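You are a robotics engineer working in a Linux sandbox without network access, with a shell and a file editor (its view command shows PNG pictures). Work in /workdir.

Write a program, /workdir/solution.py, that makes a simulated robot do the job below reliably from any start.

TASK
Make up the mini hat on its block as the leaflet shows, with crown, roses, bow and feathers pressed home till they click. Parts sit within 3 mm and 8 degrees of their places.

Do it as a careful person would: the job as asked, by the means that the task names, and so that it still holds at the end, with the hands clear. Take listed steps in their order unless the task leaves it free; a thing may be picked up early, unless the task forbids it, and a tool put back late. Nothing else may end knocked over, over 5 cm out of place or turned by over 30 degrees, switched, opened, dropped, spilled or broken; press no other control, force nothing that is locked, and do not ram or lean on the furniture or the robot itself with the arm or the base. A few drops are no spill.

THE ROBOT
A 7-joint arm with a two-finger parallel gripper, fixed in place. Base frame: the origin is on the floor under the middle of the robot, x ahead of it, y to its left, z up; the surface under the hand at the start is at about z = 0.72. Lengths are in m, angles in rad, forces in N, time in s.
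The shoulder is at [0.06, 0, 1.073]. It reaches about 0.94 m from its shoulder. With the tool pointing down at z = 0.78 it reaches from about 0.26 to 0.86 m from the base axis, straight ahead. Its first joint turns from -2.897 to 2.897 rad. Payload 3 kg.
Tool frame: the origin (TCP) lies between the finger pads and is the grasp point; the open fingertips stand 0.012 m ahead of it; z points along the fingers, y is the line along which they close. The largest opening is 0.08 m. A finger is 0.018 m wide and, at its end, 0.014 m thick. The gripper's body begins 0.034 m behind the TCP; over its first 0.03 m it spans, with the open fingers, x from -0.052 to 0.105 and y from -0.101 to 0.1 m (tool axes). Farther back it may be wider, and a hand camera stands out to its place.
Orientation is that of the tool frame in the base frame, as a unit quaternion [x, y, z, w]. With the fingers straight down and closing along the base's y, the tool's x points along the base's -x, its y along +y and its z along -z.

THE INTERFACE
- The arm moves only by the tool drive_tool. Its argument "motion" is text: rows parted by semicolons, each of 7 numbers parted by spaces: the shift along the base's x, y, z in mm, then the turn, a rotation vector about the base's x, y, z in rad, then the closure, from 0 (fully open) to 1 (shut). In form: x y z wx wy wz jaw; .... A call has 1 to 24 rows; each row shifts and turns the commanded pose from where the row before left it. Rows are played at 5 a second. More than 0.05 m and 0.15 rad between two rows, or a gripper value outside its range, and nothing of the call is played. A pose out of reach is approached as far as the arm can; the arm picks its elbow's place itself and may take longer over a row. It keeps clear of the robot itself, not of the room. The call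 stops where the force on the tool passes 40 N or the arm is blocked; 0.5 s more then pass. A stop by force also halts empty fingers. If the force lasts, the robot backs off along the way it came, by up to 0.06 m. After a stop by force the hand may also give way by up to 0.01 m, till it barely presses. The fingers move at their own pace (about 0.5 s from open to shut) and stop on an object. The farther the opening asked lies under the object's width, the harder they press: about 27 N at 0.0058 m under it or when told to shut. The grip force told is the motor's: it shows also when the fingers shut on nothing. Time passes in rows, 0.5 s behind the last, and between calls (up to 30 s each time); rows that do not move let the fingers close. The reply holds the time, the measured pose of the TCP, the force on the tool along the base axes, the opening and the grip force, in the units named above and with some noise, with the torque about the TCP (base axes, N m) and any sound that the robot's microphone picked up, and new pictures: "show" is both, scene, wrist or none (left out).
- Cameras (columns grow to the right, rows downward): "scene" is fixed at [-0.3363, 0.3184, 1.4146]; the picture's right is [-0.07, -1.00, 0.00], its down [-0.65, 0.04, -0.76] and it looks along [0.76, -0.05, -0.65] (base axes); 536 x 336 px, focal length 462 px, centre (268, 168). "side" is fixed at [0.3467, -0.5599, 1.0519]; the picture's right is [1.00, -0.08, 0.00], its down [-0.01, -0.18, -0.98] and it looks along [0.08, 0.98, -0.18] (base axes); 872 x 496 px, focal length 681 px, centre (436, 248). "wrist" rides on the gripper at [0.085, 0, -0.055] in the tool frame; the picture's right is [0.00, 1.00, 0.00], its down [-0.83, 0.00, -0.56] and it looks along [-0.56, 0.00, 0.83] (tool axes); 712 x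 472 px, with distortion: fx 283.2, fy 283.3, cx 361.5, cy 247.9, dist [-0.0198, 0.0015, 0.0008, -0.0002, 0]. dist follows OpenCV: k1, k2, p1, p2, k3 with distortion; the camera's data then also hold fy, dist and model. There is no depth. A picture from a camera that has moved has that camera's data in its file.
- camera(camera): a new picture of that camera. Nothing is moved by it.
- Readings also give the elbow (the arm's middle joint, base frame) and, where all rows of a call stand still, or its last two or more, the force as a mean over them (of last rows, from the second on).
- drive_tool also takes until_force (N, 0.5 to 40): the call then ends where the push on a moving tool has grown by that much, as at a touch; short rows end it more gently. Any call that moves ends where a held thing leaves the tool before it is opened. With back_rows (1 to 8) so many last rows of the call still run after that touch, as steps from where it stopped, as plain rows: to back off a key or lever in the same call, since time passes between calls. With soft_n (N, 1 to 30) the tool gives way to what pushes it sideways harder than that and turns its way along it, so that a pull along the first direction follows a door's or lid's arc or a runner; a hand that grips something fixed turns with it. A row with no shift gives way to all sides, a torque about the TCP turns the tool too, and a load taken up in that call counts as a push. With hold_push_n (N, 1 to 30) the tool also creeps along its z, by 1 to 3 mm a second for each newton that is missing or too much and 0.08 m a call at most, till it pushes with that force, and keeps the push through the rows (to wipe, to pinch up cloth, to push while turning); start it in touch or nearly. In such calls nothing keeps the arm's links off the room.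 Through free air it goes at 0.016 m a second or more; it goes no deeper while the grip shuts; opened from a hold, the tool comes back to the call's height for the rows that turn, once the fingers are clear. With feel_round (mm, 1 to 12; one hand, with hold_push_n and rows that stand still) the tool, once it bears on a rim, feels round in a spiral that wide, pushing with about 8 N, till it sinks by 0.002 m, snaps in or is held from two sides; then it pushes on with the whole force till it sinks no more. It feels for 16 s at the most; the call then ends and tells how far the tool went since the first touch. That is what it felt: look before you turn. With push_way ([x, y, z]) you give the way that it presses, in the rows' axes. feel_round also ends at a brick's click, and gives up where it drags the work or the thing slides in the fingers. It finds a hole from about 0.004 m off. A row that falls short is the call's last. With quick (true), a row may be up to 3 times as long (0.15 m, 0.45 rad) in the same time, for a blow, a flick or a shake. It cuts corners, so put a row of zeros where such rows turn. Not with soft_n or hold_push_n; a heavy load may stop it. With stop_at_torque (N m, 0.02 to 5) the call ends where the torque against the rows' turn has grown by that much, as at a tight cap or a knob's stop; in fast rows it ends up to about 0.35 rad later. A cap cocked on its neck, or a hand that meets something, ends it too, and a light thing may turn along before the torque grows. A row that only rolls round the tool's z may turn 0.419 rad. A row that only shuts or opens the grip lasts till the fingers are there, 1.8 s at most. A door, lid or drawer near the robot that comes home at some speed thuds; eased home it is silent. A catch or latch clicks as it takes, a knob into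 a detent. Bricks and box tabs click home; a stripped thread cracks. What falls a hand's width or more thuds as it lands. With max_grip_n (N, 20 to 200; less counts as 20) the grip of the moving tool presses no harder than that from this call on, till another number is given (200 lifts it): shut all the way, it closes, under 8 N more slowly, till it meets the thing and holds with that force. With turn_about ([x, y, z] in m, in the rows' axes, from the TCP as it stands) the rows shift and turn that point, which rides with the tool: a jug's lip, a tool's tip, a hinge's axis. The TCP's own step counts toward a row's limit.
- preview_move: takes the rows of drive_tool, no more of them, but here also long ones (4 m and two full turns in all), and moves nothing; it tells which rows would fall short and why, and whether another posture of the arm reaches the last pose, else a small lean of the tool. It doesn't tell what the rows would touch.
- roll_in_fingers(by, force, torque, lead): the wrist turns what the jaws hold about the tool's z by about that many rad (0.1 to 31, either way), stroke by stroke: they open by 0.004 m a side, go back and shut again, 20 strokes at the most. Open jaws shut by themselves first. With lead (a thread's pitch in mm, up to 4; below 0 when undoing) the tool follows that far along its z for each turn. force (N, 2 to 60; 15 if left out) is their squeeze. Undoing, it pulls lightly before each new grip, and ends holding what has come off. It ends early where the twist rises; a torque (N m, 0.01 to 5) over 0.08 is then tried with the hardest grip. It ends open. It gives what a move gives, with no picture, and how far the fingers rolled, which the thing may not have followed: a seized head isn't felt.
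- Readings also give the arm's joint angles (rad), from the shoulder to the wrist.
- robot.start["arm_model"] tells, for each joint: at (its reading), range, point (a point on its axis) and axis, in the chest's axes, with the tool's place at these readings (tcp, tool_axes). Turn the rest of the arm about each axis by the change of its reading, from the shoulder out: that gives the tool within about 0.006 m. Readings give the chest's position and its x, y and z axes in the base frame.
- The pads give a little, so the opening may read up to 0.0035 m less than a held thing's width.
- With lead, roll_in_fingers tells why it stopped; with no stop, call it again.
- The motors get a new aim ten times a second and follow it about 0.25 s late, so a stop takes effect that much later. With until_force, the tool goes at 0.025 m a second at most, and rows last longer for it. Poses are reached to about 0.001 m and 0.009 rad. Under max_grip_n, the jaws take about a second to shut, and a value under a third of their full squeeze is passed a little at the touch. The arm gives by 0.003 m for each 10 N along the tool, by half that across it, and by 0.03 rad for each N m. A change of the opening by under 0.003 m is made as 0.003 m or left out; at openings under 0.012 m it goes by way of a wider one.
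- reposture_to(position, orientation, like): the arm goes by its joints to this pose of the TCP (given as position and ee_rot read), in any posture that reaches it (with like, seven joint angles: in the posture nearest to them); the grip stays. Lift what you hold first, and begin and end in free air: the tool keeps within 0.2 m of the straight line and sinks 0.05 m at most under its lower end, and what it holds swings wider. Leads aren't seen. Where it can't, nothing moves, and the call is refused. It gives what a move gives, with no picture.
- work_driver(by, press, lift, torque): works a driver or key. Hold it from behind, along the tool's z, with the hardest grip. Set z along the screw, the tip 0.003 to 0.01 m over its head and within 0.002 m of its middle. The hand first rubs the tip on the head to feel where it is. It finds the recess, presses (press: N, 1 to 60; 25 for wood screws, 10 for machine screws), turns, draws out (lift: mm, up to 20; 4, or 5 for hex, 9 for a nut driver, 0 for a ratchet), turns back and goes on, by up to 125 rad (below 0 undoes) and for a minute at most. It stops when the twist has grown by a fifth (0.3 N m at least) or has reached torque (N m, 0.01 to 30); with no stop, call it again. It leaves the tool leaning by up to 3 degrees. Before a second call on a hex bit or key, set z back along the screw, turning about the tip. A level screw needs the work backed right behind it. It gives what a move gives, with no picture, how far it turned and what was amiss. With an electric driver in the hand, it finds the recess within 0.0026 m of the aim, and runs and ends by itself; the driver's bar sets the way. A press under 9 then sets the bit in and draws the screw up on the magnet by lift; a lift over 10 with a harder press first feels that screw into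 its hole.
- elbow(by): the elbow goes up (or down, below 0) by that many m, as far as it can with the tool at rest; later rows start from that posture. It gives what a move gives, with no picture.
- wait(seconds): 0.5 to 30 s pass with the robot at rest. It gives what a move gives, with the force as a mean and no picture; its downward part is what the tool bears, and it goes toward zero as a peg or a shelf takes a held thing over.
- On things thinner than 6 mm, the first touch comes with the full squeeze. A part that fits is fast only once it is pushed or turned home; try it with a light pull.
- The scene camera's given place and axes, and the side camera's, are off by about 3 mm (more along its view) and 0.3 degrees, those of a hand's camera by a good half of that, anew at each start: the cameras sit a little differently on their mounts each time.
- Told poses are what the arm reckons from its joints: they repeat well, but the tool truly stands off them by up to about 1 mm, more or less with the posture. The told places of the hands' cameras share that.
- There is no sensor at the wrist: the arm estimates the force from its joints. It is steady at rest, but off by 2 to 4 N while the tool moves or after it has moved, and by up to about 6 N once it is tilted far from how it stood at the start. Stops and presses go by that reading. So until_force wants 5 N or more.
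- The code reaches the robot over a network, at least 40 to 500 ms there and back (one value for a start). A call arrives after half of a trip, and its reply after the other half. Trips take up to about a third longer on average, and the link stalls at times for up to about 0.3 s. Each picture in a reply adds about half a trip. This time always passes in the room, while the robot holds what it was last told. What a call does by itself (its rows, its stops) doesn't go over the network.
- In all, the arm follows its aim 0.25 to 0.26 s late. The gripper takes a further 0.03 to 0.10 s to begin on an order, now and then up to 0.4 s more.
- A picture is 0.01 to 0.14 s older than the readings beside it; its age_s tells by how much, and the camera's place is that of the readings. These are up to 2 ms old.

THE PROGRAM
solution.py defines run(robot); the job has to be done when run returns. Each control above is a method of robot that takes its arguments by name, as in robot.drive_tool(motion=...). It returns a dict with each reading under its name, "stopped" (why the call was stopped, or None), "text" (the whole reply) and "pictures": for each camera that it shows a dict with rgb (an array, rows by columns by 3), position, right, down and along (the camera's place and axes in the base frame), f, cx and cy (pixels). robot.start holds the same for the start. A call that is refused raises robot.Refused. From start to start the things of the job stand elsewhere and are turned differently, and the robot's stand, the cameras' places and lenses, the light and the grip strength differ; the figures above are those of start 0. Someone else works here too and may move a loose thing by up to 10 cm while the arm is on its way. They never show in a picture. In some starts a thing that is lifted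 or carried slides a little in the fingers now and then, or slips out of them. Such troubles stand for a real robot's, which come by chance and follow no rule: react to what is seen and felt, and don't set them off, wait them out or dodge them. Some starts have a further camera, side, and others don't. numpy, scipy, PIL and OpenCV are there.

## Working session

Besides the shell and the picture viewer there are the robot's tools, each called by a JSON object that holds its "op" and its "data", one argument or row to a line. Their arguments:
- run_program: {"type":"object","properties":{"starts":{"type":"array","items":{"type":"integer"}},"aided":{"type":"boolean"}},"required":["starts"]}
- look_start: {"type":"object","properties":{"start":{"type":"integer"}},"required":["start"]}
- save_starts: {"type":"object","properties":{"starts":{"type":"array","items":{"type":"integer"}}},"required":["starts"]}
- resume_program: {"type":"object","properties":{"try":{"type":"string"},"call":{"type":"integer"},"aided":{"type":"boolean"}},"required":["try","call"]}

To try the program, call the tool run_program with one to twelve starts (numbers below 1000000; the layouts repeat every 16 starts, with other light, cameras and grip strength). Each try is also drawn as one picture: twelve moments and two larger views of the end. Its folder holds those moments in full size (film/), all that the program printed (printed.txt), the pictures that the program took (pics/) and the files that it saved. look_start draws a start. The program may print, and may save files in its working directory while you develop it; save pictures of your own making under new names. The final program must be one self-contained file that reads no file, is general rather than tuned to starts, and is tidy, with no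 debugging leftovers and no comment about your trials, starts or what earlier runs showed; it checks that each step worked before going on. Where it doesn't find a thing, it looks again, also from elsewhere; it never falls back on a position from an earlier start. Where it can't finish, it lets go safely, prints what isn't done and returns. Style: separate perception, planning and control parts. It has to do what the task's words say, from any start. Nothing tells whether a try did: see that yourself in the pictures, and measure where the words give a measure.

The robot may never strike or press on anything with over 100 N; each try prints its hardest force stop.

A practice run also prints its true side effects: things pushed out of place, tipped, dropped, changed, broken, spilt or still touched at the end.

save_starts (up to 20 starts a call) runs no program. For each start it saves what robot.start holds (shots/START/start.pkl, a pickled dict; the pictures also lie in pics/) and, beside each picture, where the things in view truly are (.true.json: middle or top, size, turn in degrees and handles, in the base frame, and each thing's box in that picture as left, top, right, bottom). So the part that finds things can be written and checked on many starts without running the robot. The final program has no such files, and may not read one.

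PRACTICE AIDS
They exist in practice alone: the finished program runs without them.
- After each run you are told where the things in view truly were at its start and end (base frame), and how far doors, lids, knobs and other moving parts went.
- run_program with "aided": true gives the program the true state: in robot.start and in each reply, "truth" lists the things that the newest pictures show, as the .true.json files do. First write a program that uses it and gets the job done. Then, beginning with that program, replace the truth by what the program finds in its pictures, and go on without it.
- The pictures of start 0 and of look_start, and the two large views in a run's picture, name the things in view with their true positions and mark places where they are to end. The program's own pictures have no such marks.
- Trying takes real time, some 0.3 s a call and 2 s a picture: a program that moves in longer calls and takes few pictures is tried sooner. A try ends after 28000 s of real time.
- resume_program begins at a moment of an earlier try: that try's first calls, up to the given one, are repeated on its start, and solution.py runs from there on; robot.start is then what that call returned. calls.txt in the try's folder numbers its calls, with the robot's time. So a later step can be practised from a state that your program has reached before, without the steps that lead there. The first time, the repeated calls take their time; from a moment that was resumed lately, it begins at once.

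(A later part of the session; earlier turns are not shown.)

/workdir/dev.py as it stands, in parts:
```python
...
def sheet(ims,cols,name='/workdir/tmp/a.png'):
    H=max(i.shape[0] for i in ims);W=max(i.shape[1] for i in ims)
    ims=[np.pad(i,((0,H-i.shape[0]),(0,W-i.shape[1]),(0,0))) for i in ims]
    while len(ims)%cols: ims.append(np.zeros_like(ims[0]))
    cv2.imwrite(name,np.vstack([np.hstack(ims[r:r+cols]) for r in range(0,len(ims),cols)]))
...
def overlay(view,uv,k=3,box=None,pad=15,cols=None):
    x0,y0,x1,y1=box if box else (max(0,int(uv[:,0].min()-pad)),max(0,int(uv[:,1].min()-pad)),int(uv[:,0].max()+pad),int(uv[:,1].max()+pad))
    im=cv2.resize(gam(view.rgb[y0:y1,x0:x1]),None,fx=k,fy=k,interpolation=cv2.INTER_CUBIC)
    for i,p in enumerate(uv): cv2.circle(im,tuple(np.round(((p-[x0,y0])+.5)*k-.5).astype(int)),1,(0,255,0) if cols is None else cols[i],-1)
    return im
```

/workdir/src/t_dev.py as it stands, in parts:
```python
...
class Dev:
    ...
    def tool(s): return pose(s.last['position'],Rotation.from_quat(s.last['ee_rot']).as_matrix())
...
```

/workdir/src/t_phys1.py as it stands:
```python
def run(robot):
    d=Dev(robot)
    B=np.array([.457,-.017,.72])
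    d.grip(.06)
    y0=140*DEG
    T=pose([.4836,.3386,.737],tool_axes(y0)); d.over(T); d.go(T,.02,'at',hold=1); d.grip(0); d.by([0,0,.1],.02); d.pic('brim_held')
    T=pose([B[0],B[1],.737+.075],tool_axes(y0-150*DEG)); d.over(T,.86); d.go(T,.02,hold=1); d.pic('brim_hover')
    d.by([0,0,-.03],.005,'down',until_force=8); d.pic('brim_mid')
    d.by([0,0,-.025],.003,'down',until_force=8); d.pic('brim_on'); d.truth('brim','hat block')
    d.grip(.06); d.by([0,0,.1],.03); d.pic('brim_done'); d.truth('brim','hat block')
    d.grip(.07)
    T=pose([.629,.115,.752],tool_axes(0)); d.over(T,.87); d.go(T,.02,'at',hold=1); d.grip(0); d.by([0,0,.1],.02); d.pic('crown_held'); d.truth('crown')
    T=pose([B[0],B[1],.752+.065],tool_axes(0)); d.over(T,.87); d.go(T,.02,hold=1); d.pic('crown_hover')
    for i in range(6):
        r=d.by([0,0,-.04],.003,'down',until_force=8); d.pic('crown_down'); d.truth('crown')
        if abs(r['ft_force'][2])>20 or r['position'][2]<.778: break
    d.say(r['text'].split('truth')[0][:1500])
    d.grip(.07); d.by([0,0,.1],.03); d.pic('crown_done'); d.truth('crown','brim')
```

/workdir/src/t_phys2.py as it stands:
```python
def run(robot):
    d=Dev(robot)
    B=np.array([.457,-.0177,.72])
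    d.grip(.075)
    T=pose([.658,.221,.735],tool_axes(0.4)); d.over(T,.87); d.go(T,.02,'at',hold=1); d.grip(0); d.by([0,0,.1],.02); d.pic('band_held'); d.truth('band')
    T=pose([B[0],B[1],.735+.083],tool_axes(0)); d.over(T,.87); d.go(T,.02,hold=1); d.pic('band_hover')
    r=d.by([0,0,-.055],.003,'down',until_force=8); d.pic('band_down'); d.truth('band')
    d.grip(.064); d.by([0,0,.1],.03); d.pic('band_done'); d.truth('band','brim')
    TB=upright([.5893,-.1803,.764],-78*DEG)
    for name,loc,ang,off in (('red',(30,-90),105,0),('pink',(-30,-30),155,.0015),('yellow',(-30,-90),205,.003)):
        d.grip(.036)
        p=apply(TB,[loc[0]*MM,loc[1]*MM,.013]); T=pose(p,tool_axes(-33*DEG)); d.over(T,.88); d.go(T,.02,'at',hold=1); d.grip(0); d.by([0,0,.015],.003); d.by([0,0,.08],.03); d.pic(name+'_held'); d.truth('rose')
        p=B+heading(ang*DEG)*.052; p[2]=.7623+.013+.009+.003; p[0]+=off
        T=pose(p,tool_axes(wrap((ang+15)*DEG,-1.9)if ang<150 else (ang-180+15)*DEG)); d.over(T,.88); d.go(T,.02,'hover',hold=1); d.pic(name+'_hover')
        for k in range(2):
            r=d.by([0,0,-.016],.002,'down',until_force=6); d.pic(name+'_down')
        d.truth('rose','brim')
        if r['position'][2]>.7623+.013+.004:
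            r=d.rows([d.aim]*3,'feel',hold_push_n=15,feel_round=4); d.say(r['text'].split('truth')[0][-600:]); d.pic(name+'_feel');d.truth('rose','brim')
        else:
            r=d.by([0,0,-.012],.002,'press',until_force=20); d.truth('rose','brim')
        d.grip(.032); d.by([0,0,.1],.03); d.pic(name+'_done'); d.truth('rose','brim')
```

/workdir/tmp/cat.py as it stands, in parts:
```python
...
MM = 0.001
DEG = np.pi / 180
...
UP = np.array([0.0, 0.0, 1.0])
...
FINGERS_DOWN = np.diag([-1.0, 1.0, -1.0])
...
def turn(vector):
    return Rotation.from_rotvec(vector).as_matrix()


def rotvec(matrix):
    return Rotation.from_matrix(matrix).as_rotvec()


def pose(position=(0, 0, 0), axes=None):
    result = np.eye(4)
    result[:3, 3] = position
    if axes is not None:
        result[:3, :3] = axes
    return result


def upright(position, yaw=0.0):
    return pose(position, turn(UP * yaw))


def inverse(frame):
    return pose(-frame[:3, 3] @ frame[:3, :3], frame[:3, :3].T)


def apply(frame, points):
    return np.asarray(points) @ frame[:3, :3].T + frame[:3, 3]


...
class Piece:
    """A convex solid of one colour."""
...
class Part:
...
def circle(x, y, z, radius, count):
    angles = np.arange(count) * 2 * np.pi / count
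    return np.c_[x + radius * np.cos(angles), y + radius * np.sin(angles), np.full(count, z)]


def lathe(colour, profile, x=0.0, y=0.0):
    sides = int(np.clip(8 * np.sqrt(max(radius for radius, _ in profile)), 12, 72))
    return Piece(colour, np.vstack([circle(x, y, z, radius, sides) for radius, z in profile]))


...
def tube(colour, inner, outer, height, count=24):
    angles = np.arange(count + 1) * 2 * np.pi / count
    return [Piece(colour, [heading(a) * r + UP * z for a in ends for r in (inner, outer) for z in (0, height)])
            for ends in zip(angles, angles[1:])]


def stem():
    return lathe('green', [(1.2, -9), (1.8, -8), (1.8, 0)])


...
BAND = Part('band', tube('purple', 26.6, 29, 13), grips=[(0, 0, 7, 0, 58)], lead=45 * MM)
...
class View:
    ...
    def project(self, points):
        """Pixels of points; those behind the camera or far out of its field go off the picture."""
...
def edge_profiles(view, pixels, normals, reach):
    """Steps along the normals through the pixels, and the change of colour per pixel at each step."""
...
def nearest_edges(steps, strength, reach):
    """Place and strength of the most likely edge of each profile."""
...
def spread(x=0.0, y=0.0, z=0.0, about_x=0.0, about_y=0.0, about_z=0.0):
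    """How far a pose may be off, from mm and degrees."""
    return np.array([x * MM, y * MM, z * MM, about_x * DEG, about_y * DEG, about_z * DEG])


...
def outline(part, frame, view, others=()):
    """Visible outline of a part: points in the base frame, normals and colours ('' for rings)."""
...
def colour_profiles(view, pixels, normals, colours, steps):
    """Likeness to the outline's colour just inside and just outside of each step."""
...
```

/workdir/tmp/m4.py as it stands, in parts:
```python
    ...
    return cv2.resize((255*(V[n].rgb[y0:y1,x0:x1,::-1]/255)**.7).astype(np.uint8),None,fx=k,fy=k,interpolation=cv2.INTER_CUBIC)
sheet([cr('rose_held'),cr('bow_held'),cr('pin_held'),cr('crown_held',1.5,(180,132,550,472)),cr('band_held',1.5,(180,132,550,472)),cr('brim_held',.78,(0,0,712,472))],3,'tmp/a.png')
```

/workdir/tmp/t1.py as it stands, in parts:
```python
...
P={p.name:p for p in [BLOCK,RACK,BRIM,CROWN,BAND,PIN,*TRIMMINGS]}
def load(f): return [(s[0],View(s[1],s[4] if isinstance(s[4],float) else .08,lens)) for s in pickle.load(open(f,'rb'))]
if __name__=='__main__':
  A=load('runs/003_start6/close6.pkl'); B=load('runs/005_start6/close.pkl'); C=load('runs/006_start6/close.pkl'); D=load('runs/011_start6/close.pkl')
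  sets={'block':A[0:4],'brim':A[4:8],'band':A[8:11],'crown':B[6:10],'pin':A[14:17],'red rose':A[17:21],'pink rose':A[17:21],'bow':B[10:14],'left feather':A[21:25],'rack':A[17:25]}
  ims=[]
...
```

View /workdir/tmp/a.png

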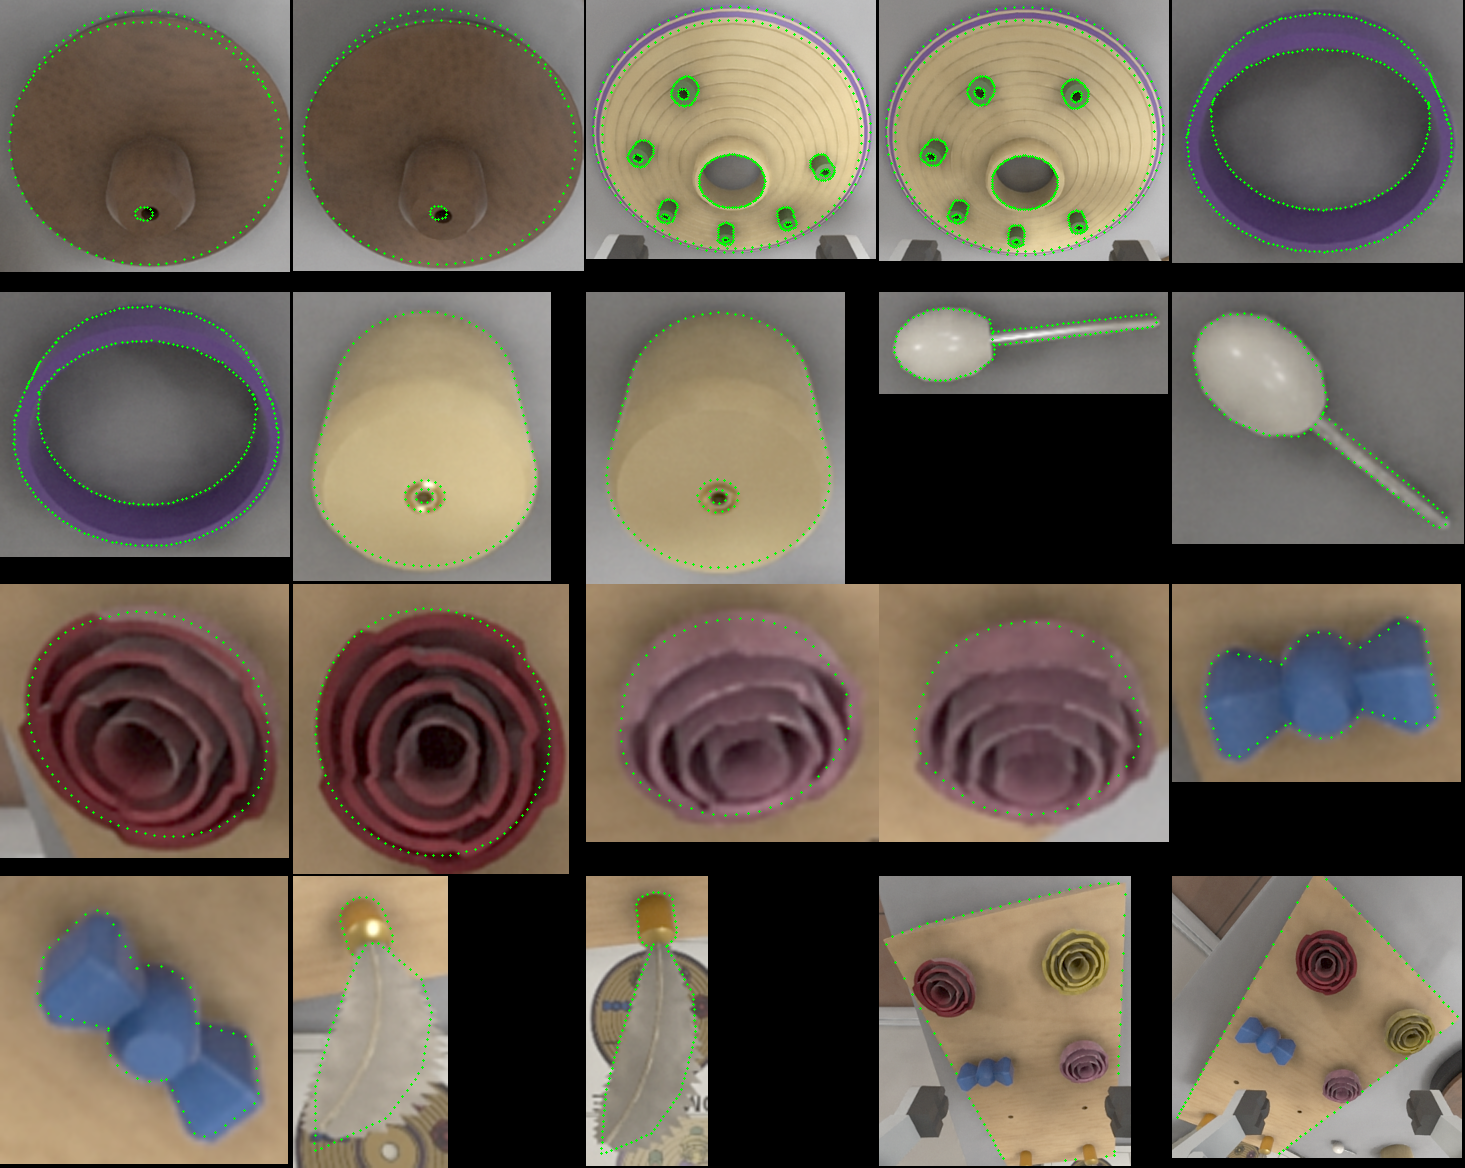

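```bash
cd /workdir && cat > tmp/calib.py <<'EOF'
import sys; sys.path.insert(0,'.'); sys.path.insert(0,'tmp')
from t1 import *
from scipy.optimize import least_squares
import dev
class LP:
    def __init__(s,c): s.corners=np.array(c,float)*MM
def calib(make,x0,groups,name,sig=1.5,Ls=(6,4,3,2)):
    """groups: (pose, views, others, doubt, axes)"""
    x0=np.array(x0,float); x=x0.copy(); poses=[g[0] for g in groups]
    for L in Ls:
        part=make(x); obs=[]
        def shapes(part): return [p.corners for p in part.pieces]+[circle(*r,96)*MM for r in part.rings]
        for gi,(g,T) in enumerate(zip(groups,poses)):
            for v in g[1]:
                pts,n,c=outline(part,T,v,g[2])
                if len(pts)<3: continue
                uv=v.project(pts); steps,ch,cl=edge_profiles(v,uv,n,L); ins,out=colour_profiles(v,uv,n,c,steps)
                off,pk=nearest_edges(steps,np.linalg.norm(ch,axis=2)*(cl>.5)*(.2+ins*(1-.7*out*(L>2))),L)
                sup=np.array([(v.project(apply(T,s))@n.T).max(0)-np.sum(uv*n,1)+0.02*np.linalg.norm(apply(T,s)[:,None]-pts,axis=2).min(0)*1000 for s in shapes(part)])
                k=np.argmin(abs(sup),0); obs.append((gi,v,n,np.sum(uv*n,1)+off,k,np.sqrt(pk/(pk+.04))))
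        G=len(groups)
        def mv(gi,y):
            g=groups[gi]; m=y*g[3]; c=apply(poses[gi],part.middle); return pose(c+g[4]@m[:3],turn(g[4]@m[3:]))@pose(-c)@poses[gi]
        cache={}
        def res(y):
            key=y[:len(x)].tobytes()
            if key not in cache:
                old=Part.__post_init__; Part.__post_init__=lambda s:None
                cache[key]=shapes(make(y[:len(x)])); Part.__post_init__=old
            sh=cache[key]; r=[]; Ts=[mv(gi,y[len(x)+6*gi:len(x)+6*gi+6]) for gi in range(G)]
            for gi,v,n,e,k,w in obs:
                o=np.zeros(len(e))
                for j in set(k): o[k==j]=(v.project(apply(Ts[gi],sh[j]))@n[k==j].T).max(0)
                r.append((o-e)*w)
            return np.concatenate(r+[(y[:len(x)]-x0)/sig*.5,y[len(x):]*.5])
        s=least_squares(res,np.r_[x,np.zeros(6*G)],loss='soft_l1',f_scale=L/8,max_nfev=8,diff_step=None)
        poses=[mv(gi,s.x[len(x)+6*gi:len(x)+6*gi+6]) for gi in range(G)]; x=s.x[:len(x)]
    print(name,x,'res %.2f'%np.median(abs(s.fun)))
    part=make(x); ims=[]
    for g,T in zip(groups,poses):
        D=inverse(g[0])@T; print('   ',D[:3,3]*1000,rotvec(D[:3,:3])/DEG)
        for v in g[1][:2]:
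            uv=v.project(outline(part,T,v,g[2])[0])
            if len(uv): ims.append(overlay(v,uv,k=min(6,230/(np.ptp(uv,axis=0).max()+16)),pad=8))
    return ims
A=load('runs/003_start6/close6.pkl'); B=load('runs/005_start6/close.pkl'); C=load('runs/006_start6/close.pkl'); D=load('runs/011_start6/close.pkl'); E=load('runs/010_start6/close.pkl'); F=load('runs/014_start6/close.pkl'); G9=load('runs/009_start6/close.pkl')
vs=lambda L:[v for _,v in L]
oth=lambda n:[(P[k],T) for k,T in TP.items() if k!=n]
flat=spread(2,2,0,0,0,3); I=np.eye(3); free=spread(2,1,2,2,3,2)
def held(L,name,off,k=0,flip=0):
    v=[v for n,v in L if n==name][k]; return (v.tool@pose(np.array(off)*MM,FINGERS_DOWN@turn(UP*flip)),[v],[],free,v.tool[:3,:3])
if __name__=='__main__':
  low=vs(B[0:6]); ims=[]
  if 'a' in sys.argv[1]:
    ims+=calib(lambda x:Part('b',[lathe('brown',[(x[0],x[1]),(x[0],28)]),lathe('black',[(x[2],0),(x[2],x[3])]),lathe('brown',[(17.5,28),(17.5,49),(12.5,58)])],rings=[(0,0,x[4],x[5])]),[62,20,62,12,58,3.2],[(TP['block'],vs(A[:4])+low,oth('block'),flat,I)],'block')
    ims+=calib(lambda x:Part('c',[lathe('straw',[(x[0],0),(x[1],x[2]),(x[3],x[4])])],rings=[(0,0,x[5],x[6]),(0,0,x[7],x[8])]),[25.5,25.5,41,22,45,45.5,4.5,45.5,2],[(TP['crown'],vs(B[6:10]),oth('crown'),flat,I),held(G9,'crown_held',(0,0,31.3)),(upright([.4573,-.0178,.7515]),[v for n,v in E if n in('band_done','red_hover')]+[F[-1][1]],[(BAND,upright([.4573,-.0178,.7525]))],flat,I)],'crown')
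    ims+=calib(lambda x:Part('c',tube('purple',*x)),[26.6,29,13],[(TP['band'],vs(A[8:11]),oth('band'),flat,I),held(E,'band_held',(0,0,15))],'band')
  if 'b' in sys.argv[1]:
    def rose(c): return lambda x:Part('r',[lathe(c,[(x[0],x[1]),(x[2],7),(x[3],x[4]),(x[5],x[6]),(4.5,19)]),lathe('green',[(4.5,0),(5,3.5)]),lathe('green',[(x[7],-9),(x[8],-7),(x[8],0)])])
    for c in ('red','pink','yellow'):
        ims+=calib(rose(c),[10.5,3.5,13.2,14.5,13,11,17,1.2,1.8],[(TP[c+' rose'],vs(A[17:21])+low,oth(c+' rose'),flat,I),held(E,c+'_held',(0,0,12.5))],c)
    def bow(x):
        sec=[(4,x[0],x[1],x[2]),(x[3],x[4],x[5],x[6]),(x[7],x[8],x[9],x[10])]
        return Part('bow',[lathe('blue',[(x[11],0),(x[12],3),(x[12],x[13]),(x[14],x[15])]),*[Piece('blue',[(sd*a,y,z) for a,h,*zs in sec for y in(-h,h) for z in zs]) for sd in(-1,1)],stem()])
    ims+=calib(bow,[2.5,5.5,11.5,14.5,5.5,2,16.5,16.5,4.5,3.5,15,4.5,6,13,3.5,17],[(TP['bow'],vs(B[10:14])+vs(A[17:21])+low,oth('bow'),flat,I),held(D,'bow_held',(0,0,15.4))],'bow')
  if 'c' in sys.argv[1]:
    def pin(x): return Part('p',[lathe('pearl',[(x[0],x[1]),(x[2],-6.5),(x[3],-3),(x[4],0),(x[5],3),(x[6],6),(x[7],8.5),(1.5,x[8])]),lathe('steel',[(x[9],-45),(x[10],-43),(x[10],-10)])])
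    v=F[4][1]; h=pose([-.0035,0,.0086],turn([0,np.pi+37*DEG,0]))
    ims+=calib(pin,[4,-10,6,7.2,7.5,7.1,6,3.8,10,.7,1.4],[(TP['pin'],vs(A[14:17]),oth('pin'),flat,I),(pose([.5785,.2015,.7275],turn(UP*-90*DEG)@turn([0,82*DEG,0])),vs(F[:3]),[],flat,I),(v.tool@turn4 if 0 else v.tool@h@pose(axes=turn([5*DEG,0,0])),[v],[],spread(2,1,2,5,3,5),v.tool[:3,:3])],'pin',Ls=(9,6,4,3,2))
    def fe(x):
        bl=[[(-1.5,16),(1.5,16),(x[0],32),(x[1],30),(x[2],48),(x[3],48)],[(x[2],48),(x[3],48),(x[4],64),(x[5],64),(x[6],75),(x[7],80)]]
        return Part('f',[lathe('brass',[(x[8],0),(x[9],x[10]),(x[11],x[12])]),*[Piece('vane',[(a,y,z) for a,z in b for y in(-.6,.6)]) for b in bl],stem()])
    ims+=calib(fe,[-8,8,-8,15,-1,20,8,22,6,6,13,3,16],[(TP['left feather'],vs(A[21:25])+low,oth('left feather'),flat,I),held(D,'feather_held',(3,0,52)),held(D,'feather_held',(-3,0,52),1,np.pi)],'feather')
  sheet(ims,7)
EOF
time python3 tmp/calib.py abc
```

```text
block [62.   20.71 61.54  8.42 58.34  3.28] res 0.27
    [-0.17 -0.65  0.  ] [0.  0.  2.3]
crown [25.45 25.58 42.41 22.16 46.91 45.5   4.5  45.5   2.  ] res 0.19
    [0.67 0.74 0.  ] [0.   0.   0.72]
    [ 0.12 -0.14  0.  ] [-0.8   1.46  0.75]
    [-0.04 -0.39  0.  ] [0.   0.   8.61]
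band [26.66 29.37 13.35] res 0.36
    [0.71 0.05 0.  ] [0.  0.  0.3]
    [0.42 0.08 0.47] [ 0.22 -0.29  0.02]
red [ 5.32  0.54 12.51 13.99 14.15 12.85 16.14  1.48  1.92] res 0.46
    [ 0.42 -0.34  0.  ] [ 0.    0.   15.61]
    [ 2.29 -0.72 -1.51] [-3.32 -1.83 -1.91]
pink [10.18  6.78 12.72 13.94 14.8  11.26 16.72  1.13  1.7 ] res 0.27
    [0.5  0.03 0.  ] [0.   0.   6.31]
    [ 0.58  0.02 -0.02] [ 0.43 -0.83  1.48]
yellow [ 4.64  0.19 12.76 14.18 14.51 11.05 17.3   0.59  1.8 ] res 0.36
    [ 0.34 -0.1   0.  ] [0.   0.   4.97]
    [-0.43  0.82  0.17] [3.81 1.9  0.89]
bow [ 2.94  4.74 12.45 13.91  5.45  2.68 16.83 16.39  3.96  4.67 15.93  4.02  5.41 13.05  4.28 15.96] res 0.31
    [ 0.6  -0.33  0.  ] [ 0.   0.  -1.1]
    [ 1.9   0.37 -1.74] [ 0.15 -3.22  0.61]/workdir/tmp/cat.py:186: RuntimeWarning: invalid value encountered in sqrt
  sides = int(np.clip(8 * np.sqrt(max(radius for radius, _ in profile)), 12, 72))
Traceback (most recent call last):
  File "/workdir/tmp/calib.py", line 69, in <module>
    ims+=calib(pin,[4,-10,6,7.2,7.5,7.1,6,3.8,10,.7,1.4],[(TP['pin'],vs(A[14:17]),oth('pin'),flat,I),(pose([.5785,.2015,.7275],turn(UP*-90*DEG)@turn([0,82*DEG,0])),vs(F[:3]),[],flat,I),(v.tool@turn4 if 0 else v.tool@h@pose(axes=turn([5*DEG,0,0])),[v],[],spread(2,1,2,5,3,5),v.tool[:3,:3])],'pin',Ls=(9,6,4,3,2))
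         ~~~~~^^^^^^^^^^^^^^^^^^^^^^^^^^^^^^^^^^^^^^^^^^^^^^^^^^^^^^^^^^^^^^^^^^^^^^^^^^^^^^^^^^^^^^^^^^^^^^^^^^^^^^^^^^^^^^^^^^^^^^^^^^^^^^^^^^^^^^^^^^^^^^^^^^^^^^^^^^^^^^^^^^^^^^^^^^^^^^^^^^^^^^^^^^^^^^^^^^^^^^^^^^^^^^^^^^^^^^^^^^^^^^^^^^^^^^^^^^^^^^^^^^^^^^^^^^^^^^^^^^^^^^^^^^^^^^^^^^^^^^^^^^^^^^^^^^^^^^^^^
  File "/workdir/tmp/calib.py", line 36, in calib
    s=least_squares(res,np.r_[x,np.zeros(6*G)],loss='soft_l1',f_scale=L/8,max_nfev=8,diff_step=None)
  File "/workdir/tmp/calib.py", line 29, in res
    cache[key]=shapes(make(y[:len(x)])); Part.__post_init__=old
                      ~~~~^^^^^^^^^^^^
  File "/workdir/tmp/calib.py", line 67, in pin
    def pin(x): return Part('p',[lathe('pearl',[(x[0],x[1]),(x[2],-6.5),(x[3],-3),(x[4],0),(x[5],3),(x[6],6),(x[7],8.5),(1.5,x[8])]),lathe('steel',[(x[9],-45),(x[10],-43),(x[10],-10)])])
                                                                                                                                     ~~~~~^^^^^^^^^^^^^^^^^^^^^^^^^^^^^^^^^^^^^^^^^^^^^^
  File "/workdir/tmp/cat.py", line 186, in lathe
    sides = int(np.clip(8 * np.sqrt(max(radius for radius, _ in profile)), 12, 72))
ValueError: cannot convert float NaN to integer

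real	0m20.113s
user	0m28.781s
sys	0m1.150s
```

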